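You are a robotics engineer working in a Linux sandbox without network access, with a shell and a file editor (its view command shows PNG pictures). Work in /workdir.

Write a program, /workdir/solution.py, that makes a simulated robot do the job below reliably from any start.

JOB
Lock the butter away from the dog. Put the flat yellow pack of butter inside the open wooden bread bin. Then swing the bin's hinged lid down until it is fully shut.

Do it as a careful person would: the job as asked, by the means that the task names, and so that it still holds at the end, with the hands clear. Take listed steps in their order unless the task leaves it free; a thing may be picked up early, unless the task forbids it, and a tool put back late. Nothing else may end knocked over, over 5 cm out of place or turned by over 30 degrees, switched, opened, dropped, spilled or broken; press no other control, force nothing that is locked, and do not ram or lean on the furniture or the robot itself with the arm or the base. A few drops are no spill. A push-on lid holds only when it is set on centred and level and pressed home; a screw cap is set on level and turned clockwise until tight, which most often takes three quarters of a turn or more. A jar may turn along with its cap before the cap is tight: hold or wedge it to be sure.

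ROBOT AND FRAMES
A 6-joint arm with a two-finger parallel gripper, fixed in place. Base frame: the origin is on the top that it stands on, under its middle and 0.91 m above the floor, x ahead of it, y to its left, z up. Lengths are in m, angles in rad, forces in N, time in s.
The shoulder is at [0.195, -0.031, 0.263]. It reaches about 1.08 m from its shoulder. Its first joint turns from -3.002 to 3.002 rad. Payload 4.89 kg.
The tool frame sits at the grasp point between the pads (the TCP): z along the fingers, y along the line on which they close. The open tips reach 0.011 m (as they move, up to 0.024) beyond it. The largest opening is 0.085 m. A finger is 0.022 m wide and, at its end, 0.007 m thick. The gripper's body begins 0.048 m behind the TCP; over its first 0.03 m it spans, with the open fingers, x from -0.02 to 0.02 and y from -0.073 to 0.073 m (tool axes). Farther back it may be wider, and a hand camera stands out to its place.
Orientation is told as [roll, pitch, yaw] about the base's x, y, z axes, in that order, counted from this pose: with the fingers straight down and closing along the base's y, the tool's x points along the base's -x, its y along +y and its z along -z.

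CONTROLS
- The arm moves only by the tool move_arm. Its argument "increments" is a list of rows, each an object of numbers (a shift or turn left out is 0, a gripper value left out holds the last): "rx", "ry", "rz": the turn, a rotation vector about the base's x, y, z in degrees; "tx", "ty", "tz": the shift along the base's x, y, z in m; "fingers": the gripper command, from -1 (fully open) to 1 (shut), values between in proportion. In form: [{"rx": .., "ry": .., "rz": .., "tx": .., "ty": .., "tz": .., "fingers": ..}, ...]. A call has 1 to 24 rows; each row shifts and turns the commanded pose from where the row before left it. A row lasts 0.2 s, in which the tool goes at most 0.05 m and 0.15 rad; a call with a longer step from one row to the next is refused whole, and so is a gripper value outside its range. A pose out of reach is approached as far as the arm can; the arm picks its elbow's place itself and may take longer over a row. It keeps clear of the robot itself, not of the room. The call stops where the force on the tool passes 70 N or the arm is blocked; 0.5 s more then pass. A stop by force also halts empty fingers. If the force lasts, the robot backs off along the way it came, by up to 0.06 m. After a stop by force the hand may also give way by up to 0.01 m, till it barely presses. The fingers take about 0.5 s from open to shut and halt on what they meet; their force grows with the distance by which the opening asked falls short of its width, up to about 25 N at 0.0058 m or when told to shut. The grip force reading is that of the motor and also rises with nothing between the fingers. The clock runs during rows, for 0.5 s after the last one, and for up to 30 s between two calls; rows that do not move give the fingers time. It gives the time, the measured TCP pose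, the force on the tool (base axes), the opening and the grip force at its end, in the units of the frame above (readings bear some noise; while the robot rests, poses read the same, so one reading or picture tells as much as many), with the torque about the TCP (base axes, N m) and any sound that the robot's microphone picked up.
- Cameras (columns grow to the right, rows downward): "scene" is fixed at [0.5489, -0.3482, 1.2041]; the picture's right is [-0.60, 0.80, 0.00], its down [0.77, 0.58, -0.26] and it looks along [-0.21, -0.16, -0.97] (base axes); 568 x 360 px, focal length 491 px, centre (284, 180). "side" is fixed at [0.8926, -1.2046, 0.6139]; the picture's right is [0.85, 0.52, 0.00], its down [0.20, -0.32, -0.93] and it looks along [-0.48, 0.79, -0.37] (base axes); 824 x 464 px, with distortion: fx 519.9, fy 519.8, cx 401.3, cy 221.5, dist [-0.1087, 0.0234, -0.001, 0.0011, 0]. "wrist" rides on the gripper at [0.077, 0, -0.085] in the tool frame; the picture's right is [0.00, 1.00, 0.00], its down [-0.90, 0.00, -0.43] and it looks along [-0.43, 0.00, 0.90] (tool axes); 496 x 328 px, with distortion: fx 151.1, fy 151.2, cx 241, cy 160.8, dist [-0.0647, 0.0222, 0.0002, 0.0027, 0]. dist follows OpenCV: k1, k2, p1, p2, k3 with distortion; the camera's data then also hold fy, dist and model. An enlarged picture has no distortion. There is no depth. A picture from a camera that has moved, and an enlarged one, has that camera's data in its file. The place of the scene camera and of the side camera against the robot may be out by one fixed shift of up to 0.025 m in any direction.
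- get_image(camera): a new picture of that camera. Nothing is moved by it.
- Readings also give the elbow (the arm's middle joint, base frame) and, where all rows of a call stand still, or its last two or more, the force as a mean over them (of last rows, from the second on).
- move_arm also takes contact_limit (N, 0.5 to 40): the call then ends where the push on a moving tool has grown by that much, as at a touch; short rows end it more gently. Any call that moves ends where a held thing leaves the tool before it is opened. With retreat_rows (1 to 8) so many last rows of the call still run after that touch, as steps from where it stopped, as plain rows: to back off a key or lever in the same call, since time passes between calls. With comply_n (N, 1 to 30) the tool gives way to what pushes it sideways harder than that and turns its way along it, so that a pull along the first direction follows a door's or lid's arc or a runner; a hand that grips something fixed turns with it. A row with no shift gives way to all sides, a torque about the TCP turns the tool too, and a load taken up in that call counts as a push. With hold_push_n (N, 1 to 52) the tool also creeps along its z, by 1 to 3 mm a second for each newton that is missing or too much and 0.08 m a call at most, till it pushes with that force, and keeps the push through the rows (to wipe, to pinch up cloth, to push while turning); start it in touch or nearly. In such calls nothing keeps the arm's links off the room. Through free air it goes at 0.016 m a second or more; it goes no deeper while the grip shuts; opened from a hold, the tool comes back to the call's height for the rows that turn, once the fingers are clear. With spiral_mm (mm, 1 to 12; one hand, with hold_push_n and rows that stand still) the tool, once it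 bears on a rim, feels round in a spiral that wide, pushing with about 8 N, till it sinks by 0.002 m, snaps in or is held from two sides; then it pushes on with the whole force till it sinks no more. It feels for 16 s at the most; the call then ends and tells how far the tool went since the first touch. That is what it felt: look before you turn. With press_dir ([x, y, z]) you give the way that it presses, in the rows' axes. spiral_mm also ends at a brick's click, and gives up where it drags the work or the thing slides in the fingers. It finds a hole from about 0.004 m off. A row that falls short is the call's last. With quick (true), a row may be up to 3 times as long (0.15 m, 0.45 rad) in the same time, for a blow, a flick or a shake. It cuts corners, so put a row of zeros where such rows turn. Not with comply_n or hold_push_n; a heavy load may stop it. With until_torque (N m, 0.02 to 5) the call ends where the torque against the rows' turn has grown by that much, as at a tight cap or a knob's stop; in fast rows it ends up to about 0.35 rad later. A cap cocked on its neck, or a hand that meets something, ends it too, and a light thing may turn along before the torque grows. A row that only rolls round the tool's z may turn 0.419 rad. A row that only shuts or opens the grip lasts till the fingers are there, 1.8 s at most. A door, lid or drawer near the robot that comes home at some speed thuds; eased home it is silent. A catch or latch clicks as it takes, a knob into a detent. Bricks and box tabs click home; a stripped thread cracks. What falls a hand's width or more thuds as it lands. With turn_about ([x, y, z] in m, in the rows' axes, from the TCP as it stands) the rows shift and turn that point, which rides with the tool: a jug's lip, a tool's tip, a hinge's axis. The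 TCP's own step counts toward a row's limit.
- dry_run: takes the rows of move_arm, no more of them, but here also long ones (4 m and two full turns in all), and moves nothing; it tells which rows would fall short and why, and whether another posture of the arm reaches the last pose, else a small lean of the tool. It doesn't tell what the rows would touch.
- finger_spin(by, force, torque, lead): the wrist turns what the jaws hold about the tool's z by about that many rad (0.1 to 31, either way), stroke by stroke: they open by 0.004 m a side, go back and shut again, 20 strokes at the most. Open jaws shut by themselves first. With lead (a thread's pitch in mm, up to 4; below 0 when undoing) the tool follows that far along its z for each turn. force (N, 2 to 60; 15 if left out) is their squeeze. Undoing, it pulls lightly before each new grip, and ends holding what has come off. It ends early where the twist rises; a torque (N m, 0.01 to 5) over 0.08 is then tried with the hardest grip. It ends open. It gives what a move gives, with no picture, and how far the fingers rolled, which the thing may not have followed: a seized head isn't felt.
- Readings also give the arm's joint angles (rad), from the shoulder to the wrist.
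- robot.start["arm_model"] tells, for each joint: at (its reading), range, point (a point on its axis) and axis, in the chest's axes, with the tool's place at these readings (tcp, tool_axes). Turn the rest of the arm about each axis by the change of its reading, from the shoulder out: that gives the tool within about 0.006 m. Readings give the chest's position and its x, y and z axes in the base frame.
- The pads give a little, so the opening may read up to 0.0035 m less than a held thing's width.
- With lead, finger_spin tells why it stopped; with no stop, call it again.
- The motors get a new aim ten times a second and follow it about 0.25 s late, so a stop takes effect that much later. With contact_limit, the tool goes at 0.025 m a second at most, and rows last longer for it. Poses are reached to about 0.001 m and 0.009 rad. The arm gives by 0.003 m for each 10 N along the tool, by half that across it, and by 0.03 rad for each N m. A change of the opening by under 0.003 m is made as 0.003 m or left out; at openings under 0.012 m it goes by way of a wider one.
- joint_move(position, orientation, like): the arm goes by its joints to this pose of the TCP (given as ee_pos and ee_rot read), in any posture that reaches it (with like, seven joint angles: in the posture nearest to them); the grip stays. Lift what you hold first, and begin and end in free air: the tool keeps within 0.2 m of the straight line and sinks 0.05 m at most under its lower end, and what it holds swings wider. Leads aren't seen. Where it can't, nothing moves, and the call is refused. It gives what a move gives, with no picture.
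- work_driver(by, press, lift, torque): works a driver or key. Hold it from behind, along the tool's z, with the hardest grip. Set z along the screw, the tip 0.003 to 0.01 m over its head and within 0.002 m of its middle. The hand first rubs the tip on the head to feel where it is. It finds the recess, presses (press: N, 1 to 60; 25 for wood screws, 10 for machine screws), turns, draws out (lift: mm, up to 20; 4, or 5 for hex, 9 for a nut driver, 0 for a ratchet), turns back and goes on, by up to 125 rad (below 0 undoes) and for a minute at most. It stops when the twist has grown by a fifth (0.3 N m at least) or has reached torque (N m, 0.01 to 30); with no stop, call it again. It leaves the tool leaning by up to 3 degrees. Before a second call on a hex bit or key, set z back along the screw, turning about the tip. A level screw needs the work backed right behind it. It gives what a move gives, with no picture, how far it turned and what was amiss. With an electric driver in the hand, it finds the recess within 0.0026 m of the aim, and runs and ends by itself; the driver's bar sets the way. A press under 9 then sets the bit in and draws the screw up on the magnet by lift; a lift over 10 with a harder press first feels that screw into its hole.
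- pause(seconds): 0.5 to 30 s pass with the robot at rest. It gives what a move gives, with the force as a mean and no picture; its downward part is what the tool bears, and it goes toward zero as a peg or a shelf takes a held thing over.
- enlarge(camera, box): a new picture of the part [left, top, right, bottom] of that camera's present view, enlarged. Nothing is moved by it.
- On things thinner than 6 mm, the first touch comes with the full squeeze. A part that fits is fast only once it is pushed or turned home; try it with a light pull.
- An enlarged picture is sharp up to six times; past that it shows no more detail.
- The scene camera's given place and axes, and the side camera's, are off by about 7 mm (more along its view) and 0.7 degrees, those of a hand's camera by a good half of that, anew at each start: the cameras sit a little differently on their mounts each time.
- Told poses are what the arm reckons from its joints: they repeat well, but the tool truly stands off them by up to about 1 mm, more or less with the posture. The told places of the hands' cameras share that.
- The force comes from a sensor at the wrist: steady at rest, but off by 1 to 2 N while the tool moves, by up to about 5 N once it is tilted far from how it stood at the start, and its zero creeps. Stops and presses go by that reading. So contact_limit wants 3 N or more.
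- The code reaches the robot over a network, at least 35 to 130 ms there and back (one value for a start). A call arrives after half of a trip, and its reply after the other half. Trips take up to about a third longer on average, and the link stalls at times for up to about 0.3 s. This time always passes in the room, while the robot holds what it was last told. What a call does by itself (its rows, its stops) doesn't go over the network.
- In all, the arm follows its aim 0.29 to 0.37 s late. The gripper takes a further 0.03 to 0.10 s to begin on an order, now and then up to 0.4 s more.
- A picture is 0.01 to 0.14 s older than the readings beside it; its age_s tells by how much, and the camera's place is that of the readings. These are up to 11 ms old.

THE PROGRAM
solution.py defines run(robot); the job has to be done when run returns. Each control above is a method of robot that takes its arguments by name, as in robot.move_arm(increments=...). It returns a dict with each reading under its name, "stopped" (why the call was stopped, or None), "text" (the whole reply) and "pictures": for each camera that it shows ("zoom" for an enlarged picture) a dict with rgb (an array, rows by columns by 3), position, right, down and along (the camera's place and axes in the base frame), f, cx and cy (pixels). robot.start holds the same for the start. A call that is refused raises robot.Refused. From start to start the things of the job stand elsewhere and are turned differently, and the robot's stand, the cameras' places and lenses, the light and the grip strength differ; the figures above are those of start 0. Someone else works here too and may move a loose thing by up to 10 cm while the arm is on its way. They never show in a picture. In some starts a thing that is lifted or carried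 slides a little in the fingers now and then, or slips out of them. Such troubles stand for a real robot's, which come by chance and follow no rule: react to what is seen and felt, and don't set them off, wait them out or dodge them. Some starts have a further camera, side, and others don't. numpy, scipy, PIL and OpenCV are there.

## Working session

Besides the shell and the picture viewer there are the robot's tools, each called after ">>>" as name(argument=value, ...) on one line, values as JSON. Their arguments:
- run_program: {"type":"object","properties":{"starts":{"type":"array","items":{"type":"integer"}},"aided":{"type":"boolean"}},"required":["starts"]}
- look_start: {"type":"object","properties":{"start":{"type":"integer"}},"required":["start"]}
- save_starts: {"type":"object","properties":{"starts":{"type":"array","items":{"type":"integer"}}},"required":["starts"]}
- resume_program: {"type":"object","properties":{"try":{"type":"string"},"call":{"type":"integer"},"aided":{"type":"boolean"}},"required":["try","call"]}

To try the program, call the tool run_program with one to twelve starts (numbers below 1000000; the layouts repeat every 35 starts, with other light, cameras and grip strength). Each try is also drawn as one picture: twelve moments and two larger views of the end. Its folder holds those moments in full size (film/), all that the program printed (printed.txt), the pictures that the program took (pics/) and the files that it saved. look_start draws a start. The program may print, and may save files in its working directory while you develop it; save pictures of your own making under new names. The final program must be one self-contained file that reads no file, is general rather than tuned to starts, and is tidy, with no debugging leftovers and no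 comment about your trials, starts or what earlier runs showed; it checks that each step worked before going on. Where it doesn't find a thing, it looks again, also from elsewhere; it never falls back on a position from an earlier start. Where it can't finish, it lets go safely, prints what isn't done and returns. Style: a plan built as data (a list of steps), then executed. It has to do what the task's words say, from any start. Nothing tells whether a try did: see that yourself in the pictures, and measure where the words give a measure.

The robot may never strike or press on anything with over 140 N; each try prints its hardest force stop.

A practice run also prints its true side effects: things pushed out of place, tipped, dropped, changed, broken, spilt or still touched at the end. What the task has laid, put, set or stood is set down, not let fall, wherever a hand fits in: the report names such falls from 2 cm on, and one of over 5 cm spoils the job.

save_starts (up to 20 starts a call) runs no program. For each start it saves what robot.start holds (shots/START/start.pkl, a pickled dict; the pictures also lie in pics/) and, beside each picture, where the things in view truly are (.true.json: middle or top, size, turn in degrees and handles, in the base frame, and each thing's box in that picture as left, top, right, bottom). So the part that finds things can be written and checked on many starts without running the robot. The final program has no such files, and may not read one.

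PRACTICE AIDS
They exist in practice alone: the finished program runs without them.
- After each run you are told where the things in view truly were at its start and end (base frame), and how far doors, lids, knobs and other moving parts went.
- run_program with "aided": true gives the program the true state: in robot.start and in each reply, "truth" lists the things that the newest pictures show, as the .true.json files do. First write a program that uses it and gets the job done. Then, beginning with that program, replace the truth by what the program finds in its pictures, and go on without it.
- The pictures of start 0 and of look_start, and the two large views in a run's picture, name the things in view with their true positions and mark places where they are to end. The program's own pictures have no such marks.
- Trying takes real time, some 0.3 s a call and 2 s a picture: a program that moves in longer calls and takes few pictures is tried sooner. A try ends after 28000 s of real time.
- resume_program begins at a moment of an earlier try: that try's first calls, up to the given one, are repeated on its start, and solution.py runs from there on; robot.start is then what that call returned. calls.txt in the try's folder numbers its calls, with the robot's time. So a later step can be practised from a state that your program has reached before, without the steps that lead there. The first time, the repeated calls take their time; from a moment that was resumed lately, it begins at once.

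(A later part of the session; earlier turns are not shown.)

```bash
cd /workdir; cat > summ.py <<'E'
import pickle, json, glob, os, numpy as np
for i in sorted(int(x) for x in os.listdir('shots')):
    s=pickle.load(open(f'shots/{i}/start.pkl','rb'))
    T={}
    for f in glob.glob(f'shots/{i}/pics/*.true.json'):
        for t in json.load(open(f))['things']:
            T.setdefault(t['name'],t)
    print(i,list(s['pictures']),'ee',s['ee_pos'],s['ee_rot'],'j',s['joint angles'], 'scene',s['pictures']['scene']['position'])
    for n,t in T.items():
        print('    ',{k:v for k,v in t.items() if k not in('box','moves')})
E
python3 summ.py
```

```text
0 ['scene', 'wrist', 'side'] ee [0.0914, -0.4654, 0.5077] [0.0, 0.0, 0.0] j [-1.794, -0.094, 0.0, 1.501, 1.407, 1.571, -1.794] scene [ 0.5489 -0.3482  1.2041]
     {'name': 'salted butter box', 'centre': [0.249, -0.453, 0.023], 'size': [0.11, 0.065, 0.045], 'yaw': -167.0, 'tilt': 0, 'foot_top_z': [0.0, 0.045]}
     {'name': 'bread bin inside', 'top': [0.629, -0.573, 0.012], 'size': [0.3, 0.18], 'yaw': -45.0}
     {'name': 'bread bin lid', 'centre': [0.689, -0.513, 0.253], 'handles': [[0.696, -0.506, 0.334]], 'axis': [-0.71, 0.71, 0.0], 'pivot': [0.707, -0.495, 0.144], 'now': 80.0, 'shut_open': [0.0, 88.0]}
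1 ['scene', 'wrist', 'side'] ee [0.1313, -0.5451, 0.4903] [0.0, 0.0, 0.0] j [-1.688, 0.103, 0.0, 1.349, 1.452, 1.571, -1.688] scene [ 0.5589 -0.351   1.1858]
     {'name': 'salted butter box', 'centre': [0.299, -0.48, 0.023], 'size': [0.11, 0.065, 0.045], 'yaw': -8.0, 'tilt': 0, 'foot_top_z': [0.0, 0.045]}
     {'name': 'bread bin inside', 'top': [0.63, -0.643, 0.012], 'size': [0.3, 0.18], 'yaw': -45.0}
     {'name': 'bread bin lid', 'centre': [0.689, -0.583, 0.253], 'handles': [[0.696, -0.576, 0.334]], 'axis': [-0.71, 0.71, 0.0], 'pivot': [0.707, -0.565, 0.144], 'now': 80.0, 'shut_open': [0.0, 88.0]}
2 ['scene', 'wrist', 'side'] ee [0.4741, -0.0071, 0.4987] [0.0, 0.0, 0.001] j [-0.347, -0.225, 0.0, 1.634, 1.408, 1.571, -0.347] scene [ 0.8184 -0.6159  1.136 ]
     {'name': 'salted butter box', 'centre': [0.42, -0.635, 0.023], 'size': [0.11, 0.065, 0.045], 'yaw': 136.0, 'tilt': 0, 'foot_top_z': [0.0, 0.045]}
     {'name': 'bread bin inside', 'top': [0.665, -0.608, 0.012], 'size': [0.3, 0.18], 'yaw': -45.0}
     {'name': 'bread bin lid', 'centre': [0.725, -0.548, 0.253], 'handles': [[0.732, -0.541, 0.334]], 'axis': [-0.71, 0.71, 0.0], 'pivot': [0.743, -0.53, 0.144], 'now': 80.0, 'shut_open': [0.0, 88.0]}
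     {'name': 'extractor wall switch', 'centre': [0.425, 0.113, 0.174], 'handles': [[0.423, 0.111, 0.174]], 'axis': [0.71, -0.71, 0.0], 'pivot': [0.428, 0.115, 0.173], 'now': -9.0, 'shut_open': [-9.0, 9.0]}
     {'name': 'lavender stalk', 'centre': [0.768, -0.197, 0.314], 'size': [0.012, 0.012, 0.19], 'yaw': -46.0, 'tilt': 28, 'foot_top_z': [0.227, 0.401]}
     {'name': 'short lavender stalk', 'centre': [0.788, -0.159, 0.297], 'size': [0.012, 0.012, 0.15], 'yaw': -45.0, 'tilt': 26, 'foot_top_z': [0.227, 0.368]}
     {'name': 'red ribbon bow', 'centre': [0.714, -0.184, 0.235], 'size': [0.056, 0.014, 0.02], 'yaw': -45.0, 'tilt': 0, 'foot_top_z': [0.225, 0.245]}
     {'name': 'black paint brush', 'centre': [0.802, -0.166, 0.301], 'size': [0.012, 0.012, 0.16], 'yaw': -48.0, 'tilt': 27, 'foot_top_z': [0.227, 0.376]}
     {'name': 'back door socket right switch', 'centre': [0.301, 0.237, 0.199], 'handles': [[0.299, 0.235, 0.199]], 'axis': [0.71, -0.71, 0.0], 'pivot': [0.303, 0.24, 0.198], 'now': -9.0, 'shut_open': [-9.0, 9.0]}
     {'name': 'white brush pot', 'centre': [0.785, -0.176, 0.263], 'size': [0.054, 0.054, 0.075], 'yaw': -45.0, 'tilt': 0, 'foot_top_z': [0.225, 0.3]}
     {'name': 'back door socket left switch', 'centre': [0.288, 0.25, 0.199], 'handles': [[0.286, 0.248, 0.199]], 'axis': [0.71, -0.71, 0.0], 'pivot': [0.291, 0.253, 0.198], 'now': -9.0, 'shut_open': [-9.0, 9.0]}
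     {'name': 'spray trigger', 'centre': [0.686, -0.275, 0.213], 'handles': [[0.682, -0.271, 0.2]], 'axis': [-0.71, -0.71, 0.0], 'pivot': [0.692, -0.282, 0.24], 'now': -0.0, 'shut_open': [0.0, 22.0]}
3 ['scene', 'wrist', 'side'] ee [0.4962, -0.0309, 0.5402] [0.0, 0.0, 0.0] j [-0.382, -0.15, 0.0, 1.466, 1.316, 1.571, -0.384] scene [ 0.4493 -0.1665  1.2504]
     {'name': 'salted butter box', 'centre': [0.195, -0.315, 0.023], 'size': [0.11, 0.065, 0.045], 'yaw': 38.0, 'tilt': 0, 'foot_top_z': [0.0, 0.045]}
     {'name': 'bread bin inside', 'top': [0.665, -0.608, 0.012], 'size': [0.3, 0.18], 'yaw': -45.0}
     {'name': 'bread bin lid', 'centre': [0.725, -0.548, 0.253], 'handles': [[0.732, -0.541, 0.334]], 'axis': [-0.71, 0.71, 0.0], 'pivot': [0.743, -0.53, 0.144], 'now': 80.0, 'shut_open': [0.0, 88.0]}
     {'name': 'lavender stalk', 'centre': [0.768, -0.197, 0.314], 'size': [0.012, 0.012, 0.19], 'yaw': -46.0, 'tilt': 28, 'foot_top_z': [0.227, 0.401]}
     {'name': 'short lavender stalk', 'centre': [0.788, -0.159, 0.297], 'size': [0.012, 0.012, 0.15], 'yaw': -45.0, 'tilt': 26, 'foot_top_z': [0.227, 0.368]}
     {'name': 'extractor wall switch', 'centre': [0.425, 0.113, 0.174], 'handles': [[0.423, 0.111, 0.174]], 'axis': [0.71, -0.71, 0.0], 'pivot': [0.428, 0.115, 0.173], 'now': -9.0, 'shut_open': [-9.0, 9.0]}
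     {'name': 'black paint brush', 'centre': [0.802, -0.166, 0.301], 'size': [0.012, 0.012, 0.16], 'yaw': -48.0, 'tilt': 27, 'foot_top_z': [0.227, 0.376]}
     {'name': 'red ribbon bow', 'centre': [0.714, -0.184, 0.235], 'size': [0.056, 0.014, 0.02], 'yaw': -45.0, 'tilt': 0, 'foot_top_z': [0.225, 0.245]}
     {'name': 'white brush pot', 'centre': [0.785, -0.176, 0.263], 'size': [0.054, 0.054, 0.075], 'yaw': -45.0, 'tilt': 0, 'foot_top_z': [0.225, 0.3]}
     {'name': 'spray trigger', 'centre': [0.686, -0.275, 0.213], 'handles': [[0.682, -0.271, 0.2]], 'axis': [-0.71, -0.71, 0.0], 'pivot': [0.692, -0.282, 0.24], 'now': -0.0, 'shut_open': [0.0, 22.0]}
4 ['scene', 'wrist', 'side'] ee [0.2107, -0.4174, 0.4668] [0.002, -0.005, -0.005] j [-1.534, -0.161, 0.0, 1.663, 1.501, 1.566, -1.529] scene [ 0.1492 -0.6752  1.2101]
     {'name': 'salted butter box', 'centre': [0.177, -0.515, 0.023], 'size': [0.11, 0.065, 0.045], 'yaw': -44.0, 'tilt': 0, 'foot_top_z': [0.0, 0.045]}
     {'name': 'bread bin inside', 'top': [0.665, -0.679, 0.012], 'size': [0.3, 0.18], 'yaw': -45.0}
     {'name': 'bread bin lid', 'centre': [0.724, -0.619, 0.253], 'handles': [[0.732, -0.612, 0.334]], 'axis': [-0.71, 0.71, 0.0], 'pivot': [0.742, -0.601, 0.144], 'now': 80.0, 'shut_open': [0.0, 88.0]}
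5 ['scene', 'wrist', 'side'] ee [0.369, -0.375, 0.4709] [0.0, 0.0, 0.002] j [-1.161, -0.058, 0.0, 1.562, 1.504, 1.571, -1.162] scene [ 0.542  -0.4871  1.2158]
     {'name': 'salted butter box', 'centre': [0.223, -0.511, 0.023], 'size': [0.11, 0.065, 0.045], 'yaw': -177.0, 'tilt': 0, 'foot_top_z': [0.0, 0.045]}
     {'name': 'bread bin inside', 'top': [0.63, -0.643, 0.012], 'size': [0.3, 0.18], 'yaw': -45.0}
     {'name': 'bread bin lid', 'centre': [0.689, -0.583, 0.253], 'handles': [[0.696, -0.576, 0.334]], 'axis': [-0.71, 0.71, 0.0], 'pivot': [0.707, -0.565, 0.144], 'now': 80.0, 'shut_open': [0.0, 88.0]}
     {'name': 'spray trigger', 'centre': [0.65, -0.311, 0.213], 'handles': [[0.646, -0.307, 0.2]], 'axis': [-0.71, -0.71, 0.0], 'pivot': [0.657, -0.317, 0.24], 'now': -0.0, 'shut_open': [0.0, 22.0]}
     {'name': 'lavender stalk', 'centre': [0.732, -0.233, 0.314], 'size': [0.012, 0.012, 0.19], 'yaw': -46.0, 'tilt': 28, 'foot_top_z': [0.227, 0.401]}
     {'name': 'red ribbon bow', 'centre': [0.678, -0.22, 0.235], 'size': [0.056, 0.014, 0.02], 'yaw': -45.0, 'tilt': 0, 'foot_top_z': [0.225, 0.245]}
6 ['scene', 'wrist', 'side'] ee [0.0757, -0.4684, 0.5372] [0.0, 0.0, 0.0] j [-1.827, -0.075, 0.0, 1.407, 1.332, 1.571, -1.827] scene [ 0.4229 -0.5662  1.2846]
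     {'name': 'salted butter box', 'centre': [0.298, -0.249, 0.023], 'size': [0.11, 0.065, 0.045], 'yaw': 78.0, 'tilt': 0, 'foot_top_z': [0.0, 0.045]}
     {'name': 'bread bin inside', 'top': [0.665, -0.608, 0.012], 'size': [0.3, 0.18], 'yaw': -45.0}
     {'name': 'bread bin lid', 'centre': [0.724, -0.548, 0.253], 'handles': [[0.732, -0.541, 0.334]], 'axis': [-0.71, 0.71, 0.0], 'pivot': [0.742, -0.53, 0.144], 'now': 80.0, 'shut_open': [0.0, 88.0]}
7 ['scene', 'wrist', 'side'] ee [0.0968, -0.4956, 0.5514] [0.0, 0.0, 0.002] j [-1.77, 0.002, 0.0, 1.295, 1.299, 1.571, -1.772] scene [ 0.4467 -0.2796  1.2056]
     {'name': 'salted butter box', 'centre': [0.224, -0.422, 0.023], 'size': [0.11, 0.065, 0.045], 'yaw': -66.0, 'tilt': 0, 'foot_top_z': [0.0, 0.045]}
     {'name': 'bread bin inside', 'top': [0.594, -0.608, 0.012], 'size': [0.3, 0.18], 'yaw': -45.0}
     {'name': 'bread bin lid', 'centre': [0.654, -0.548, 0.253], 'handles': [[0.661, -0.541, 0.334]], 'axis': [-0.71, 0.71, 0.0], 'pivot': [0.672, -0.53, 0.144], 'now': 80.0, 'shut_open': [0.0, 88.0]}
8 ['scene', 'wrist', 'side'] ee [0.526, 0.1027, 0.533] [0.0, 0.0, 0.0] j [-0.068, -0.056, 0.0, 1.401, 1.344, 1.571, -0.068] scene [0.5914 0.3876 1.2771]
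     {'name': 'salted butter box', 'centre': [0.304, 0.153, 0.023], 'size': [0.11, 0.065, 0.045], 'yaw': -110.0, 'tilt': 0, 'foot_top_z': [0.0, 0.045]}
     {'name': 'bread bin inside', 'top': [0.608, 0.594, 0.012], 'size': [0.3, 0.18], 'yaw': 45.0}
     {'name': 'bread bin lid', 'centre': [0.548, 0.654, 0.253], 'handles': [[0.541, 0.661, 0.334]], 'axis': [-0.71, -0.71, 0.0], 'pivot': [0.53, 0.672, 0.144], 'now': 80.0, 'shut_open': [0.0, 88.0]}
9 ['scene', 'wrist', 'side'] ee [0.4071, -0.2617, 0.5297] [0.0, 0.0, 0.0] j [-0.96, -0.161, 0.0, 1.501, 1.34, 1.571, -0.96] scene [ 0.3924 -0.7895  1.155 ]
     {'name': 'salted butter box', 'centre': [0.255, -0.491, 0.023], 'size': [0.11, 0.065, 0.045], 'yaw': 39.0, 'tilt': 0, 'foot_top_z': [0.0, 0.045]}
     {'name': 'bread bin inside', 'top': [0.629, -0.573, 0.012], 'size': [0.3, 0.18], 'yaw': -45.0}
     {'name': 'bread bin lid', 'centre': [0.689, -0.513, 0.253], 'handles': [[0.696, -0.506, 0.334]], 'axis': [-0.71, 0.71, 0.0], 'pivot': [0.707, -0.495, 0.144], 'now': 80.0, 'shut_open': [0.0, 88.0]}
     {'name': 'lavender stalk', 'centre': [0.732, -0.162, 0.314], 'size': [0.012, 0.012, 0.19], 'yaw': -46.0, 'tilt': 28, 'foot_top_z': [0.227, 0.401]}
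     {'name': 'spray trigger', 'centre': [0.65, -0.24, 0.213], 'handles': [[0.646, -0.236, 0.2]], 'axis': [-0.71, -0.71, 0.0], 'pivot': [0.657, -0.247, 0.24], 'now': -0.0, 'shut_open': [0.0, 22.0]}
     {'name': 'red ribbon bow', 'centre': [0.678, -0.149, 0.235], 'size': [0.056, 0.014, 0.02], 'yaw': -45.0, 'tilt': 0, 'foot_top_z': [0.225, 0.245]}
     {'name': 'short lavender stalk', 'centre': [0.753, -0.124, 0.297], 'size': [0.012, 0.012, 0.15], 'yaw': -45.0, 'tilt': 26, 'foot_top_z': [0.227, 0.368]}
     {'name': 'black paint brush', 'centre': [0.766, -0.131, 0.301], 'size': [0.012, 0.012, 0.16], 'yaw': -48.0, 'tilt': 27, 'foot_top_z': [0.227, 0.376]}
10 ['scene', 'wrist', 'side'] ee [0.4731, -0.0196, 0.5317] [0.0, 0.002, -0.003] j [-0.377, -0.209, 0.0, 1.534, 1.323, 1.571, -0.375] scene [ 0.7173 -0.4669  1.188 ]
     {'name': 'salted butter box', 'centre': [0.378, -0.441, 0.023], 'size': [0.11, 0.065, 0.045], 'yaw': -111.0, 'tilt': 0, 'foot_top_z': [0.0, 0.045]}
     {'name': 'bread bin inside', 'top': [0.7, -0.643, 0.012], 'size': [0.3, 0.18], 'yaw': -45.0}
     {'name': 'bread bin lid', 'centre': [0.76, -0.584, 0.253], 'handles': [[0.767, -0.577, 0.334]], 'axis': [-0.71, 0.71, 0.0], 'pivot': [0.778, -0.566, 0.144], 'now': 80.0, 'shut_open': [0.0, 88.0]}
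     {'name': 'extractor wall switch', 'centre': [0.461, 0.077, 0.174], 'handles': [[0.459, 0.075, 0.174]], 'axis': [0.71, -0.71, 0.0], 'pivot': [0.463, 0.08, 0.173], 'now': -9.0, 'shut_open': [-9.0, 9.0]}
     {'name': 'back door socket right switch', 'centre': [0.336, 0.202, 0.199], 'handles': [[0.334, 0.2, 0.199]], 'axis': [0.71, -0.71, 0.0], 'pivot': [0.339, 0.204, 0.198], 'now': -9.0, 'shut_open': [-9.0, 9.0]}
     {'name': 'back door socket left switch', 'centre': [0.324, 0.215, 0.199], 'handles': [[0.321, 0.213, 0.199]], 'axis': [0.71, -0.71, 0.0], 'pivot': [0.326, 0.217, 0.198], 'now': -9.0, 'shut_open': [-9.0, 9.0]}
     {'name': 'lavender stalk', 'centre': [0.803, -0.233, 0.314], 'size': [0.012, 0.012, 0.19], 'yaw': -46.0, 'tilt': 28, 'foot_top_z': [0.227, 0.401]}
     {'name': 'short lavender stalk', 'centre': [0.824, -0.195, 0.297], 'size': [0.012, 0.012, 0.15], 'yaw': -45.0, 'tilt': 26, 'foot_top_z': [0.227, 0.368]}
11 ['scene', 'wrist', 'side'] ee [0.4319, -0.3576, 0.5017] [-0.001, 0.0, 0.0] j [-1.028, 0.023, 0.0, 1.405, 1.429, 1.571, -1.03] scene [ 0.6123 -0.5592  1.1958]
     {'name': 'salted butter box', 'centre': [0.26, -0.324, 0.023], 'size': [0.11, 0.065, 0.045], 'yaw': -2.0, 'tilt': 0, 'foot_top_z': [0.0, 0.045]}
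     {'name': 'bread bin inside', 'top': [0.594, -0.608, 0.012], 'size': [0.3, 0.18], 'yaw': -45.0}
     {'name': 'bread bin lid', 'centre': [0.654, -0.548, 0.253], 'handles': [[0.661, -0.541, 0.334]], 'axis': [-0.71, 0.71, 0.0], 'pivot': [0.672, -0.53, 0.144], 'now': 80.0, 'shut_open': [0.0, 88.0]}
     {'name': 'lavender stalk', 'centre': [0.697, -0.197, 0.314], 'size': [0.012, 0.012, 0.19], 'yaw': -46.0, 'tilt': 28, 'foot_top_z': [0.227, 0.401]}
     {'name': 'spray trigger', 'centre': [0.615, -0.275, 0.213], 'handles': [[0.611, -0.271, 0.2]], 'axis': [-0.71, -0.71, 0.0], 'pivot': [0.622, -0.282, 0.24], 'now': -0.0, 'shut_open': [0.0, 22.0]}
     {'name': 'red ribbon bow', 'centre': [0.643, -0.184, 0.235], 'size': [0.056, 0.014, 0.02], 'yaw': -45.0, 'tilt': 0, 'foot_top_z': [0.225, 0.245]}
     {'name': 'short lavender stalk', 'centre': [0.718, -0.159, 0.297], 'size': [0.012, 0.012, 0.15], 'yaw': -45.0, 'tilt': 26, 'foot_top_z': [0.227, 0.368]}
     {'name': 'black paint brush', 'centre': [0.731, -0.166, 0.301], 'size': [0.012, 0.012, 0.16], 'yaw': -48.0, 'tilt': 27, 'foot_top_z': [0.227, 0.376]}
     {'name': 'white brush pot', 'centre': [0.714, -0.176, 0.263], 'size': [0.054, 0.054, 0.075], 'yaw': -45.0, 'tilt': 0, 'foot_top_z': [0.225, 0.3]}
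     {'name': 'succulent tray', 'centre': [0.762, -0.288, 0.239], 'size': [0.1, 0.05, 0.028], 'yaw': -45.0, 'tilt': 0, 'foot_top_z': [0.225, 0.253]}
12 ['scene', 'wrist', 'side'] ee [0.3544, -0.3191, 0.5652] [0.0, 0.0, 0.0] j [-1.14, -0.14, 0.0, 1.389, 1.25, 1.571, -1.14] scene [ 0.3362 -0.8236  1.0982]
     {'name': 'salted butter box', 'centre': [0.421, -0.639, 0.023], 'size': [0.11, 0.065, 0.045], 'yaw': 8.0, 'tilt': 0, 'foot_top_z': [0.0, 0.045]}
     {'name': 'bread bin inside', 'top': [0.665, -0.608, 0.012], 'size': [0.3, 0.18], 'yaw': -45.0}
     {'name': 'bread bin lid', 'centre': [0.724, -0.548, 0.253], 'handles': [[0.732, -0.541, 0.334]], 'axis': [-0.71, 0.71, 0.0], 'pivot': [0.742, -0.53, 0.144], 'now': 80.0, 'shut_open': [0.0, 88.0]}
13 ['scene', 'wrist', 'side'] ee [0.2906, -0.442, 0.5048] [0.002, 0.0, 0.0] j [-1.363, -0.017, 0.0, 1.436, 1.419, 1.571, -1.363] scene [ 0.5499 -0.4417  1.1566]
     {'name': 'salted butter box', 'centre': [0.31, -0.639, 0.023], 'size': [0.11, 0.065, 0.045], 'yaw': -60.0, 'tilt': 0, 'foot_top_z': [0.0, 0.045]}
     {'name': 'bread bin inside', 'top': [0.63, -0.643, 0.012], 'size': [0.3, 0.18], 'yaw': -45.0}
     {'name': 'bread bin lid', 'centre': [0.689, -0.583, 0.253], 'handles': [[0.696, -0.576, 0.334]], 'axis': [-0.71, 0.71, 0.0], 'pivot': [0.707, -0.565, 0.144], 'now': 80.0, 'shut_open': [0.0, 88.0]}
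14 ['scene', 'wrist', 'side'] ee [0.3812, -0.4105, 0.536] [0.0, 0.0, 0.0] j [-1.166, 0.054, 0.0, 1.285, 1.337, 1.571, -1.166] scene [ 0.4792 -0.5946  1.2384]
     {'name': 'salted butter box', 'centre': [0.247, -0.477, 0.023], 'size': [0.11, 0.065, 0.045], 'yaw': 161.0, 'tilt': 0, 'foot_top_z': [0.0, 0.045]}
< truncated lines 95-156 >
...1, -0.607] scene [ 0.6732 -0.4139  1.1625]
     {'name': 'salted butter box', 'centre': [0.312, -0.542, 0.023], 'size': [0.11, 0.065, 0.045], 'yaw': -116.0, 'tilt': 0, 'foot_top_z': [0.0, 0.045]}
     {'name': 'bread bin inside', 'top': [0.665, -0.608, 0.012], 'size': [0.3, 0.18], 'yaw': -45.0}
     {'name': 'bread bin lid', 'centre': [0.725, -0.548, 0.253], 'handles': [[0.732, -0.541, 0.334]], 'axis': [-0.71, 0.71, 0.0], 'pivot': [0.743, -0.53, 0.144], 'now': 80.0, 'shut_open': [0.0, 88.0]}
     {'name': 'lavender stalk', 'centre': [0.768, -0.197, 0.314], 'size': [0.012, 0.012, 0.19], 'yaw': -46.0, 'tilt': 28, 'foot_top_z': [0.227, 0.401]}
     {'name': 'red ribbon bow', 'centre': [0.714, -0.184, 0.235], 'size': [0.056, 0.014, 0.02], 'yaw': -45.0, 'tilt': 0, 'foot_top_z': [0.225, 0.245]}
     {'name': 'short lavender stalk', 'centre': [0.788, -0.159, 0.297], 'size': [0.012, 0.012, 0.15], 'yaw': -45.0, 'tilt': 26, 'foot_top_z': [0.227, 0.368]}
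     {'name': 'black paint brush', 'centre': [0.802, -0.166, 0.301], 'size': [0.012, 0.012, 0.16], 'yaw': -48.0, 'tilt': 27, 'foot_top_z': [0.227, 0.376]}
     {'name': 'extractor wall switch', 'centre': [0.425, 0.113, 0.174], 'handles': [[0.423, 0.111, 0.174]], 'axis': [0.71, -0.71, 0.0], 'pivot': [0.428, 0.115, 0.173], 'now': -9.0, 'shut_open': [-9.0, 9.0]}
     {'name': 'spray trigger', 'centre': [0.686, -0.275, 0.213], 'handles': [[0.682, -0.271, 0.2]], 'axis': [-0.71, -0.71, 0.0], 'pivot': [0.692, -0.282, 0.24], 'now': -0.0, 'shut_open': [0.0, 22.0]}
     {'name': 'white brush pot', 'centre': [0.785, -0.176, 0.263], 'size': [0.054, 0.054, 0.075], 'yaw': -45.0, 'tilt': 0, 'foot_top_z': [0.225, 0.3]}
25 ['scene', 'wrist', 'side'] ee [0.2952, -0.371, 0.5445] [0.0, 0.0, 0.001] j [-1.316, -0.141, 0.0, 1.447, 1.306, 1.571, -1.318] scene [ 0.617  -0.4005  1.1682]
     {'name': 'salted butter box', 'centre': [0.412, -0.41, 0.023], 'size': [0.11, 0.065, 0.045], 'yaw': -72.0, 'tilt': 0, 'foot_top_z': [0.0, 0.045]}
     {'name': 'bread bin inside', 'top': [0.629, -0.643, 0.012], 'size': [0.3, 0.18], 'yaw': -45.0}
     {'name': 'bread bin lid', 'centre': [0.689, -0.584, 0.253], 'handles': [[0.696, -0.577, 0.334]], 'axis': [-0.71, 0.71, 0.0], 'pivot': [0.707, -0.566, 0.144], 'now': 80.0, 'shut_open': [0.0, 88.0]}
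26 ['scene', 'wrist', 'side'] ee [0.1742, -0.4302, 0.5486] [0.0, 0.003, 0.003] j [-1.614, -0.124, 0.0, 1.422, 1.297, 1.574, -1.618] scene [ 0.4838 -0.321   1.1163]
     {'name': 'salted butter box', 'centre': [0.344, -0.632, 0.023], 'size': [0.11, 0.065, 0.045], 'yaw': 87.0, 'tilt': 0, 'foot_top_z': [0.0, 0.045]}
     {'name': 'bread bin inside', 'top': [0.594, -0.608, 0.012], 'size': [0.3, 0.18], 'yaw': -45.0}
     {'name': 'bread bin lid', 'centre': [0.654, -0.548, 0.253], 'handles': [[0.661, -0.541, 0.334]], 'axis': [-0.71, 0.71, 0.0], 'pivot': [0.672, -0.53, 0.144], 'now': 80.0, 'shut_open': [0.0, 88.0]}
27 ['scene', 'wrist', 'side'] ee [0.4352, -0.1257, 0.516] [0.0, 0.0, 0.002] j [-0.668, -0.264, 0.0, 1.616, 1.353, 1.571, -0.67] scene [ 0.6143 -0.3487  1.2225]
     {'name': 'salted butter box', 'centre': [0.377, -0.258, 0.023], 'size': [0.11, 0.065, 0.045], 'yaw': 117.0, 'tilt': 0, 'foot_top_z': [0.0, 0.045]}
     {'name': 'bread bin inside', 'top': [0.665, -0.608, 0.012], 'size': [0.3, 0.18], 'yaw': -45.0}
     {'name': 'bread bin lid', 'centre': [0.725, -0.548, 0.253], 'handles': [[0.732, -0.541, 0.334]], 'axis': [-0.71, 0.71, 0.0], 'pivot': [0.743, -0.53, 0.144], 'now': 80.0, 'shut_open': [0.0, 88.0]}
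     {'name': 'lavender stalk', 'centre': [0.768, -0.197, 0.314], 'size': [0.012, 0.012, 0.19], 'yaw': -46.0, 'tilt': 28, 'foot_top_z': [0.227, 0.401]}
     {'name': 'red ribbon bow', 'centre': [0.714, -0.184, 0.235], 'size': [0.056, 0.014, 0.02], 'yaw': -45.0, 'tilt': 0, 'foot_top_z': [0.225, 0.245]}
     {'name': 'short lavender stalk', 'centre': [0.788, -0.159, 0.297], 'size': [0.012, 0.012, 0.15], 'yaw': -45.0, 'tilt': 26, 'foot_top_z': [0.227, 0.368]}
     {'name': 'extractor wall switch', 'centre': [0.425, 0.113, 0.174], 'handles': [[0.423, 0.111, 0.174]], 'axis': [0.71, -0.71, 0.0], 'pivot': [0.428, 0.115, 0.173], 'now': -9.0, 'shut_open': [-9.0, 9.0]}
     {'name': 'spray trigger', 'centre': [0.686, -0.275, 0.213], 'handles': [[0.682, -0.271, 0.2]], 'axis': [-0.71, -0.71, 0.0], 'pivot': [0.692, -0.282, 0.24], 'now': -0.0, 'shut_open': [0.0, 22.0]}
     {'name': 'black paint brush', 'centre': [0.802, -0.166, 0.301], 'size': [0.012, 0.012, 0.16], 'yaw': -48.0, 'tilt': 27, 'foot_top_z': [0.227, 0.376]}
     {'name': 'white brush pot', 'centre': [0.785, -0.176, 0.263], 'size': [0.054, 0.054, 0.075], 'yaw': -45.0, 'tilt': 0, 'foot_top_z': [0.225, 0.3]}
28 ['scene', 'wrist', 'side'] ee [0.4299, -0.3591, 0.5297] [0.0, 0.0, 0.0] j [-1.033, 0.037, 0.0, 1.319, 1.354, 1.571, -1.033] scene [ 0.5573 -0.4422  1.1587]
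     {'name': 'salted butter box', 'centre': [0.443, -0.377, 0.023], 'size': [0.11, 0.065, 0.045], 'yaw': 162.0, 'tilt': 0, 'foot_top_z': [0.0, 0.045]}
     {'name': 'bread bin inside', 'top': [0.594, -0.608, 0.012], 'size': [0.3, 0.18], 'yaw': -45.0}
     {'name': 'bread bin lid', 'centre': [0.654, -0.548, 0.253], 'handles': [[0.661, -0.541, 0.334]], 'axis': [-0.71, 0.71, 0.0], 'pivot': [0.672, -0.53, 0.144], 'now': 80.0, 'shut_open': [0.0, 88.0]}
     {'name': 'lavender stalk', 'centre': [0.697, -0.197, 0.314], 'size': [0.012, 0.012, 0.19], 'yaw': -46.0, 'tilt': 28, 'foot_top_z': [0.227, 0.401]}
     {'name': 'spray trigger', 'centre': [0.615, -0.275, 0.213], 'handles': [[0.611, -0.271, 0.2]], 'axis': [-0.71, -0.71, 0.0], 'pivot': [0.622, -0.282, 0.24], 'now': -0.0, 'shut_open': [0.0, 22.0]}
     {'name': 'red ribbon bow', 'centre': [0.643, -0.184, 0.235], 'size': [0.056, 0.014, 0.02], 'yaw': -45.0, 'tilt': 0, 'foot_top_z': [0.225, 0.245]}
     {'name': 'short lavender stalk', 'centre': [0.718, -0.159, 0.297], 'size': [0.012, 0.012, 0.15], 'yaw': -45.0, 'tilt': 26, 'foot_top_z': [0.227, 0.368]}
     {'name': 'black paint brush', 'centre': [0.731, -0.166, 0.301], 'size': [0.012, 0.012, 0.16], 'yaw': -48.0, 'tilt': 27, 'foot_top_z': [0.227, 0.376]}
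     {'name': 'white brush pot', 'centre': [0.714, -0.176, 0.263], 'size': [0.054, 0.054, 0.075], 'yaw': -45.0, 'tilt': 0, 'foot_top_z': [0.225, 0.3]}
     {'name': 'succulent tray', 'centre': [0.762, -0.288, 0.239], 'size': [0.1, 0.05, 0.028], 'yaw': -45.0, 'tilt': 0, 'foot_top_z': [0.225, 0.253]}
29 ['scene', 'wrist', 'side'] ee [0.0153, -0.4658, 0.557] [0.0, 0.002, 0.0] j [-1.957, -0.065, 0.0, 1.346, 1.281, 1.573, -1.957] scene [ 0.3003 -0.9012  1.2148]
     {'name': 'salted butter box', 'centre': [0.327, -0.238, 0.023], 'size': [0.11, 0.065, 0.045], 'yaw': -117.0, 'tilt': 0, 'foot_top_z': [0.0, 0.045]}
     {'name': 'bread bin inside', 'top': [0.665, -0.679, 0.012], 'size': [0.3, 0.18], 'yaw': -45.0}
     {'name': 'bread bin lid', 'centre': [0.724, -0.619, 0.253], 'handles': [[0.732, -0.612, 0.334]], 'axis': [-0.71, 0.71, 0.0], 'pivot': [0.742, -0.601, 0.144], 'now': 80.0, 'shut_open': [0.0, 88.0]}
30 ['scene', 'wrist', 'side'] ee [0.4533, -0.2758, 0.56] [-0.002, 0.0, 0.002] j [-0.894, -0.033, 0.0, 1.307, 1.276, 1.573, -0.895] scene [ 0.5372 -0.2745  1.1846]
     {'name': 'salted butter box', 'centre': [0.298, -0.482, 0.023], 'size': [0.11, 0.065, 0.045], 'yaw': -141.0, 'tilt': 0, 'foot_top_z': [0.0, 0.045]}
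     {'name': 'bread bin inside', 'top': [0.665, -0.679, 0.012], 'size': [0.3, 0.18], 'yaw': -45.0}
     {'name': 'bread bin lid', 'centre': [0.724, -0.619, 0.253], 'handles': [[0.732, -0.612, 0.334]], 'axis': [-0.71, 0.71, 0.0], 'pivot': [0.742, -0.601, 0.144], 'now': 80.0, 'shut_open': [0.0, 88.0]}
     {'name': 'lavender stalk', 'centre': [0.768, -0.268, 0.314], 'size': [0.012, 0.012, 0.19], 'yaw': -46.0, 'tilt': 28, 'foot_top_z': [0.227, 0.401]}
     {'name': 'red ribbon bow', 'centre': [0.713, -0.255, 0.235], 'size': [0.056, 0.014, 0.02], 'yaw': -45.0, 'tilt': 0, 'foot_top_z': [0.225, 0.245]}
     {'name': 'short lavender stalk', 'centre': [0.788, -0.23, 0.297], 'size': [0.012, 0.012, 0.15], 'yaw': -45.0, 'tilt': 26, 'foot_top_z': [0.227, 0.368]}
     {'name': 'black paint brush', 'centre': [0.801, -0.237, 0.301], 'size': [0.012, 0.012, 0.16], 'yaw': -48.0, 'tilt': 27, 'foot_top_z': [0.227, 0.376]}
     {'name': 'white brush pot', 'centre': [0.785, -0.247, 0.263], 'size': [0.054, 0.054, 0.075], 'yaw': -45.0, 'tilt': 0, 'foot_top_z': [0.225, 0.3]}
31 ['scene', 'wrist', 'side'] ee [0.4874, -0.1347, 0.5289] [0.0, 0.0, 0.0] j [-0.609, -0.129, 0.0, 1.478, 1.349, 1.571, -0.607] scene [0.719  0.1998 1.2624]
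     {'name': 'salted butter box', 'centre': [0.393, 0.089, 0.023], 'size': [0.11, 0.065, 0.045], 'yaw': -118.0, 'tilt': 0, 'foot_top_z': [0.0, 0.045]}
     {'name': 'bread bin inside', 'top': [0.95, 0.04, 0.012], 'size': [0.3, 0.18], 'yaw': 0.0}
     {'name': 'bread bin lid', 'centre': [0.95, 0.125, 0.253], 'handles': [[0.95, 0.135, 0.334]], 'axis': [-1.0, 0.0, 0.0], 'pivot': [0.95, 0.15, 0.144], 'now': 80.0, 'shut_open': [0.0, 88.0]}
32 ['scene', 'wrist', 'side'] ee [0.4553, -0.1319, 0.5701] [0.0, 0.0, 0.002] j [-0.649, -0.178, 0.0, 1.408, 1.23, 1.571, -0.651] scene [ 0.579  -0.434   1.1678]
     {'name': 'salted butter box', 'centre': [0.267, -0.504, 0.023], 'size': [0.11, 0.065, 0.045], 'yaw': 172.0, 'tilt': 0, 'foot_top_z': [0.0, 0.045]}
     {'name': 'bread bin inside', 'top': [0.594, -0.608, 0.012], 'size': [0.3, 0.18], 'yaw': -45.0}
     {'name': 'bread bin lid', 'centre': [0.654, -0.548, 0.253], 'handles': [[0.661, -0.541, 0.334]], 'axis': [-0.71, 0.71, 0.0], 'pivot': [0.672, -0.53, 0.144], 'now': 80.0, 'shut_open': [0.0, 88.0]}
     {'name': 'lavender stalk', 'centre': [0.697, -0.197, 0.314], 'size': [0.012, 0.012, 0.19], 'yaw': -46.0, 'tilt': 28, 'foot_top_z': [0.227, 0.401]}
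     {'name': 'short lavender stalk', 'centre': [0.718, -0.159, 0.297], 'size': [0.012, 0.012, 0.15], 'yaw': -45.0, 'tilt': 26, 'foot_top_z': [0.227, 0.368]}
     {'name': 'black paint brush', 'centre': [0.731, -0.166, 0.301], 'size': [0.012, 0.012, 0.16], 'yaw': -48.0, 'tilt': 27, 'foot_top_z': [0.227, 0.376]}
     {'name': 'red ribbon bow', 'centre': [0.643, -0.184, 0.235], 'size': [0.056, 0.014, 0.02], 'yaw': -45.0, 'tilt': 0, 'foot_top_z': [0.225, 0.245]}
     {'name': 'white brush pot', 'centre': [0.714, -0.176, 0.263], 'size': [0.054, 0.054, 0.075], 'yaw': -45.0, 'tilt': 0, 'foot_top_z': [0.225, 0.3]}
33 ['scene', 'wrist', 'side'] ee [0.1775, -0.4405, 0.5203] [0.0, 0.0, 0.002] j [-1.609, -0.115, 0.0, 1.487, 1.374, 1.571, -1.609] scene [ 0.2713 -0.713   1.1264]
     {'name': 'salted butter box', 'centre': [0.432, -0.488, 0.023], 'size': [0.11, 0.065, 0.045], 'yaw': 150.0, 'tilt': 0, 'foot_top_z': [0.0, 0.045]}
     {'name': 'bread bin inside', 'top': [0.63, -0.643, 0.012], 'size': [0.3, 0.18], 'yaw': -45.0}
     {'name': 'bread bin lid', 'centre': [0.689, -0.583, 0.253], 'handles': [[0.696, -0.576, 0.334]], 'axis': [-0.71, 0.71, 0.0], 'pivot': [0.707, -0.565, 0.144], 'now': 80.0, 'shut_open': [0.0, 88.0]}
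34 ['scene', 'wrist', 'side'] ee [0.4137, 0.2326, 0.5447] [0.0, 0.0, 0.0] j [0.26, -0.18, 0.0, 1.478, 1.299, 1.571, 0.26] scene [0.229  0.4037 1.2816]
     {'name': 'salted butter box', 'centre': [0.281, 0.153, 0.023], 'size': [0.11, 0.065, 0.045], 'yaw': -53.0, 'tilt': 0, 'foot_top_z': [0.0, 0.045]}
     {'name': 'bread bin inside', 'top': [0.643, 0.629, 0.012], 'size': [0.3, 0.18], 'yaw': 45.0}
     {'name': 'bread bin lid', 'centre': [0.584, 0.689, 0.253], 'handles': [[0.577, 0.696, 0.334]], 'axis': [-0.71, -0.71, 0.0], 'pivot': [0.566, 0.707, 0.144], 'now': 80.0, 'shut_open': [0.0, 88.0]}
35 ['scene', 'wrist', 'side'] ee [0.3008, -0.3829, 0.4824] [0.0, 0.002, 0.0] j [-1.309, -0.136, 0.0, 1.604, 1.468, 1.573, -1.311] scene [ 0.269  -0.6721  1.1821]
     {'name': 'salted butter box', 'centre': [0.249, -0.453, 0.023], 'size': [0.11, 0.065, 0.045], 'yaw': -167.0, 'tilt': 0, 'foot_top_z': [0.0, 0.045]}
     {'name': 'bread bin inside', 'top': [0.629, -0.573, 0.012], 'size': [0.3, 0.18], 'yaw': -45.0}
     {'name': 'bread bin lid', 'centre': [0.689, -0.513, 0.253], 'handles': [[0.696, -0.506, 0.334]], 'axis': [-0.71, 0.71, 0.0], 'pivot': [0.707, -0.495, 0.144], 'now': 80.0, 'shut_open': [0.0, 88.0]}
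36 ['scene', 'wrist', 'side'] ee [0.1143, -0.4604, 0.515] [0.0, 0.0, 0.001] j [-1.747, -0.098, 0.0, 1.487, 1.388, 1.571, -1.749] scene [ 0.4603 -0.2699  1.1729]
     {'name': 'salted butter box', 'centre': [0.299, -0.48, 0.023], 'size': [0.11, 0.065, 0.045], 'yaw': -8.0, 'tilt': 0, 'foot_top_z': [0.0, 0.045]}
     {'name': 'bread bin inside', 'top': [0.63, -0.643, 0.012], 'size': [0.3, 0.18], 'yaw': -45.0}
     {'name': 'bread bin lid', 'centre': [0.689, -0.583, 0.253], 'handles': [[0.696, -0.576, 0.334]], 'axis': [-0.71, 0.71, 0.0], 'pivot': [0.707, -0.565, 0.144], 'now': 80.0, 'shut_open': [0.0, 88.0]}
37 ['scene', 'wrist', 'side'] ee [0.4259, -0.2095, 0.5697] [0.0, 0.0, 0.002] j [-0.845, -0.166, 0.0, 1.4, 1.234, 1.571, -0.845] scene [ 0.6526 -0.4756  1.1429]
     {'name': 'salted butter box', 'centre': [0.42, -0.635, 0.023], 'size': [0.11, 0.065, 0.045], 'yaw': 136.0, 'tilt': 0, 'foot_top_z': [0.0, 0.045]}
     {'name': 'bread bin inside', 'top': [0.665, -0.608, 0.012], 'size': [0.3, 0.18], 'yaw': -45.0}
     {'name': 'bread bin lid', 'centre': [0.725, -0.548, 0.253], 'handles': [[0.732, -0.541, 0.334]], 'axis': [-0.71, 0.71, 0.0], 'pivot': [0.743, -0.53, 0.144], 'now': 80.0, 'shut_open': [0.0, 88.0]}
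     {'name': 'lavender stalk', 'centre': [0.768, -0.197, 0.314], 'size': [0.012, 0.012, 0.19], 'yaw': -46.0, 'tilt': 28, 'foot_top_z': [0.227, 0.401]}
     {'name': 'red ribbon bow', 'centre': [0.714, -0.184, 0.235], 'size': [0.056, 0.014, 0.02], 'yaw': -45.0, 'tilt': 0, 'foot_top_z': [0.225, 0.245]}
38 ['scene', 'wrist', 'side'] ee [0.0124, -0.4742, 0.4734] [0.0, 0.0, 0.0] j [-1.957, -0.079, 0.0, 1.576, 1.497, 1.571, -1.957] scene [ 0.4277 -0.6655  1.2892]
     {'name': 'salted butter box', 'centre': [0.195, -0.315, 0.023], 'size': [0.11, 0.065, 0.045], 'yaw': 38.0, 'tilt': 0, 'foot_top_z': [0.0, 0.045]}
     {'name': 'bread bin inside', 'top': [0.665, -0.608, 0.012], 'size': [0.3, 0.18], 'yaw': -45.0}
     {'name': 'bread bin lid', 'centre': [0.725, -0.548, 0.253], 'handles': [[0.732, -0.541, 0.334]], 'axis': [-0.71, 0.71, 0.0], 'pivot': [0.743, -0.53, 0.144], 'now': 80.0, 'shut_open': [0.0, 88.0]}
39 ['scene', 'wrist', 'side'] ee [-0.028, -0.5597, 0.5387] [0.0, 0.0, 0.0] j [-1.965, 0.168, 0.0, 1.148, 1.318, 1.571, -1.967] scene [ 0.3512 -0.9508  1.2132]
     {'name': 'salted butter box', 'centre': [0.177, -0.515, 0.023], 'size': [0.11, 0.065, 0.045], 'yaw': -44.0, 'tilt': 0, 'foot_top_z': [0.0, 0.045]}
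     {'name': 'bread bin inside', 'top': [0.665, -0.679, 0.012], 'size': [0.3, 0.18], 'yaw': -45.0}
     {'name': 'bread bin lid', 'centre': [0.725, -0.619, 0.253], 'handles': [[0.732, -0.612, 0.334]], 'axis': [-0.71, 0.71, 0.0], 'pivot': [0.743, -0.601, 0.144], 'now': 80.0, 'shut_open': [0.0, 88.0]}
```

```bash
cd /workdir; mkdir -p dev view; cat > dev/common.py <<'E'
import pickle, json, glob, os, numpy as np
def load(i):
    s=pickle.load(open(f'/workdir/shots/{i}/start.pkl','rb'))
    T={}
    for f in glob.glob(f'/workdir/shots/{i}/pics/*.true.json'):
        for t in json.load(open(f))['things']:
            T.setdefault(t['name'],t)
    return s,T
def ids(): return sorted(int(x) for x in os.listdir('/workdir/shots'))
E
rm summ.py; cd dev; python3 -c "
from common import *
import cv2
for i in ids():
    s,T=load(i)
    b=T['salted butter box'];n=T['bread bin inside'];l=T['bread bin lid']
    print(i,len(s['pictures']),b['centre'][:2],b['yaw'],b['size'],n['top'],n['yaw'],n['size'],l['now'],'%.2f'%np.hypot(*n['top'][:2]),s['pictures']['scene']['rgb'].shape[:2],s['pictures']['scene']['f'],s['pictures']['wrist']['rgb'].shape[:2],s['pictures']['wrist']['f'])
for k in range(4):
    ims=[]
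    for i in range(k*9,k*9+9):
        s,T=load(i); im=cv2.resize(s['pictures']['scene']['rgb'][:,:,::-1].copy(),(568,360)); cv2.putText(im,str(i),(5,25),0,0.9,(0,0,255),2); ims.append(im)
    cv2.imwrite(f'../view/scene{k}.png',np.vstack([np.hstack(ims[r*3:r*3+3]) for r in range(3)]))
"
```

```text
0 3 [0.249, -0.453] -167.0 [0.11, 0.065, 0.045] [0.629, -0.573, 0.012] -45.0 [0.3, 0.18] 80.0 0.85 (360, 568) 491.3 (328, 496) 151.1
1 3 [0.299, -0.48] -8.0 [0.11, 0.065, 0.045] [0.63, -0.643, 0.012] -45.0 [0.3, 0.18] 80.0 0.90 (360, 568) 494.5 (328, 496) 151.1
2 3 [0.42, -0.635] 136.0 [0.11, 0.065, 0.045] [0.665, -0.608, 0.012] -45.0 [0.3, 0.18] 80.0 0.90 (360, 568) 416.8 (328, 496) 151.1
3 3 [0.195, -0.315] 38.0 [0.11, 0.065, 0.045] [0.665, -0.608, 0.012] -45.0 [0.3, 0.18] 80.0 0.90 (360, 568) 494.5 (328, 496) 151.1
4 3 [0.177, -0.515] -44.0 [0.11, 0.065, 0.045] [0.665, -0.679, 0.012] -45.0 [0.3, 0.18] 80.0 0.95 (360, 568) 470.8 (328, 496) 151.1
5 3 [0.223, -0.511] -177.0 [0.11, 0.065, 0.045] [0.63, -0.643, 0.012] -45.0 [0.3, 0.18] 80.0 0.90 (360, 568) 437.8 (328, 496) 151.1
6 3 [0.298, -0.249] 78.0 [0.11, 0.065, 0.045] [0.665, -0.608, 0.012] -45.0 [0.3, 0.18] 80.0 0.90 (360, 568) 494.5 (328, 496) 151.1
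7 3 [0.224, -0.422] -66.0 [0.11, 0.065, 0.045] [0.594, -0.608, 0.012] -45.0 [0.3, 0.18] 80.0 0.85 (360, 568) 494.5 (328, 496) 151.1
8 3 [0.304, 0.153] -110.0 [0.11, 0.065, 0.045] [0.608, 0.594, 0.012] 45.0 [0.3, 0.18] 80.0 0.85 (360, 568) 494.5 (328, 496) 151.1
9 3 [0.255, -0.491] 39.0 [0.11, 0.065, 0.045] [0.629, -0.573, 0.012] -45.0 [0.3, 0.18] 80.0 0.85 (360, 568) 494.5 (328, 496) 151.1
10 3 [0.378, -0.441] -111.0 [0.11, 0.065, 0.045] [0.7, -0.643, 0.012] -45.0 [0.3, 0.18] 80.0 0.95 (360, 568) 367.5 (328, 496) 151.1
11 3 [0.26, -0.324] -2.0 [0.11, 0.065, 0.045] [0.594, -0.608, 0.012] -45.0 [0.3, 0.18] 80.0 0.85 (360, 568) 420.0 (328, 496) 151.1
12 3 [0.421, -0.639] 8.0 [0.11, 0.065, 0.045] [0.665, -0.608, 0.012] -45.0 [0.3, 0.18] 80.0 0.90 (360, 568) 494.5 (328, 496) 151.1
13 3 [0.31, -0.639] -60.0 [0.11, 0.065, 0.045] [0.63, -0.643, 0.012] -45.0 [0.3, 0.18] 80.0 0.90 (360, 568) 494.5 (328, 496) 151.1
14 3 [0.247, -0.477] 161.0 [0.11, 0.065, 0.045] [0.665, -0.679, 0.012] -45.0 [0.3, 0.18] 80.0 0.95 (360, 568) 494.5 (328, 496) 151.1
15 3 [0.332, -0.462] 24.0 [0.11, 0.065, 0.045] [0.665, -0.679, 0.012] -45.0 [0.3, 0.18] 80.0 0.95 (360, 568) 462.4 (328, 496) 151.1
16 3 [0.318, -0.243] 69.0 [0.11, 0.065, 0.045] [0.63, -0.643, 0.012] -45.0 [0.3, 0.18] 80.0 0.90 (360, 568) 485.0 (328, 496) 151.1
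17 3 [0.41, -0.518] -59.0 [0.11, 0.065, 0.045] [0.665, -0.679, 0.012] -45.0 [0.3, 0.18] 80.0 0.95 (360, 568) 494.5 (328, 496) 151.1
18 3 [0.409, -0.388] 132.0 [0.11, 0.065, 0.045] [0.665, -0.679, 0.012] -45.0 [0.3, 0.18] 80.0 0.95 (360, 568) 494.5 (328, 496) 151.1
19 3 [0.369, -0.561] 133.0 [0.11, 0.065, 0.045] [0.665, -0.679, 0.012] -45.0 [0.3, 0.18] 80.0 0.95 (360, 568) 494.5 (328, 496) 151.1
20 3 [0.388, -0.028] -173.0 [0.11, 0.065, 0.045] [0.95, 0.04, 0.012] 0.0 [0.3, 0.18] 80.0 0.95 (360, 568) 494.5 (328, 496) 151.1
21 3 [0.603, 0.028] 152.0 [0.11, 0.065, 0.045] [0.85, 0.14, 0.012] 0.0 [0.3, 0.18] 80.0 0.86 (360, 568) 494.5 (328, 496) 151.1
22 3 [0.359, -0.359] 25.0 [0.11, 0.065, 0.045] [0.629, -0.643, 0.012] -45.0 [0.3, 0.18] 80.0 0.90 (360, 568) 477.1 (328, 496) 151.1
23 3 [0.207, -0.421] 168.0 [0.11, 0.065, 0.045] [0.629, -0.643, 0.012] -45.0 [0.3, 0.18] 80.0 0.90 (360, 568) 494.5 (328, 496) 151.1
24 3 [0.312, -0.542] -116.0 [0.11, 0.065, 0.045] [0.665, -0.608, 0.012] -45.0 [0.3, 0.18] 80.0 0.90 (360, 568) 413.6 (328, 496) 151.1
25 3 [0.412, -0.41] -72.0 [0.11, 0.065, 0.045] [0.629, -0.643, 0.012] -45.0 [0.3, 0.18] 80.0 0.90 (360, 568) 494.5 (328, 496) 151.1
26 3 [0.344, -0.632] 87.0 [0.11, 0.065, 0.045] [0.594, -0.608, 0.012] -45.0 [0.3, 0.18] 80.0 0.85 (360, 568) 494.5 (328, 496) 151.1
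27 3 [0.377, -0.258] 117.0 [0.11, 0.065, 0.045] [0.665, -0.608, 0.012] -45.0 [0.3, 0.18] 80.0 0.90 (360, 568) 494.5 (328, 496) 151.1
28 3 [0.443, -0.377] 162.0 [0.11, 0.065, 0.045] [0.594, -0.608, 0.012] -45.0 [0.3, 0.18] 80.0 0.85 (360, 568) 494.5 (328, 496) 151.1
29 3 [0.327, -0.238] -117.0 [0.11, 0.065, 0.045] [0.665, -0.679, 0.012] -45.0 [0.3, 0.18] 80.0 0.95 (360, 568) 478.8 (328, 496) 151.1
30 3 [0.298, -0.482] -141.0 [0.11, 0.065, 0.045] [0.665, -0.679, 0.012] -45.0 [0.3, 0.18] 80.0 0.95 (360, 568) 494.5 (328, 496) 151.1
31 3 [0.393, 0.089] -118.0 [0.11, 0.065, 0.045] [0.95, 0.04, 0.012] 0.0 [0.3, 0.18] 80.0 0.95 (360, 568) 494.5 (328, 496) 151.1
32 3 [0.267, -0.504] 172.0 [0.11, 0.065, 0.045] [0.594, -0.608, 0.012] -45.0 [0.3, 0.18] 80.0 0.85 (360, 568) 494.5 (328, 496) 151.1
33 3 [0.432, -0.488] 150.0 [0.11, 0.065, 0.045] [0.63, -0.643, 0.012] -45.0 [0.3, 0.18] 80.0 0.90 (360, 568) 494.5 (328, 496) 151.1
34 3 [0.281, 0.153] -53.0 [0.11, 0.065, 0.045] [0.643, 0.629, 0.012] 45.0 [0.3, 0.18] 80.0 0.90 (360, 568) 494.5 (328, 496) 151.1
35 3 [0.249, -0.453] -167.0 [0.11, 0.065, 0.045] [0.629, -0.573, 0.012] -45.0 [0.3, 0.18] 80.0 0.85 (360, 568) 494.5 (328, 496) 151.1
36 3 [0.299, -0.48] -8.0 [0.11, 0.065, 0.045] [0.63, -0.643, 0.012] -45.0 [0.3, 0.18] 80.0 0.90 (360, 568) 494.5 (328, 496) 151.1
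37 3 [0.42, -0.635] 136.0 [0.11, 0.065, 0.045] [0.665, -0.608, 0.012] -45.0 [0.3, 0.18] 80.0 0.90 (360, 568) 409.5 (328, 496) 151.1
38 3 [0.195, -0.315] 38.0 [0.11, 0.065, 0.045] [0.665, -0.608, 0.012] -45.0 [0.3, 0.18] 80.0 0.90 (360, 568) 494.5 (328, 496) 151.1
39 3 [0.177, -0.515] -44.0 [0.11, 0.065, 0.045] [0.665, -0.679, 0.012] -45.0 [0.3, 0.18] 80.0 0.95 (360, 568) 464.0 (328, 496) 151.1
```

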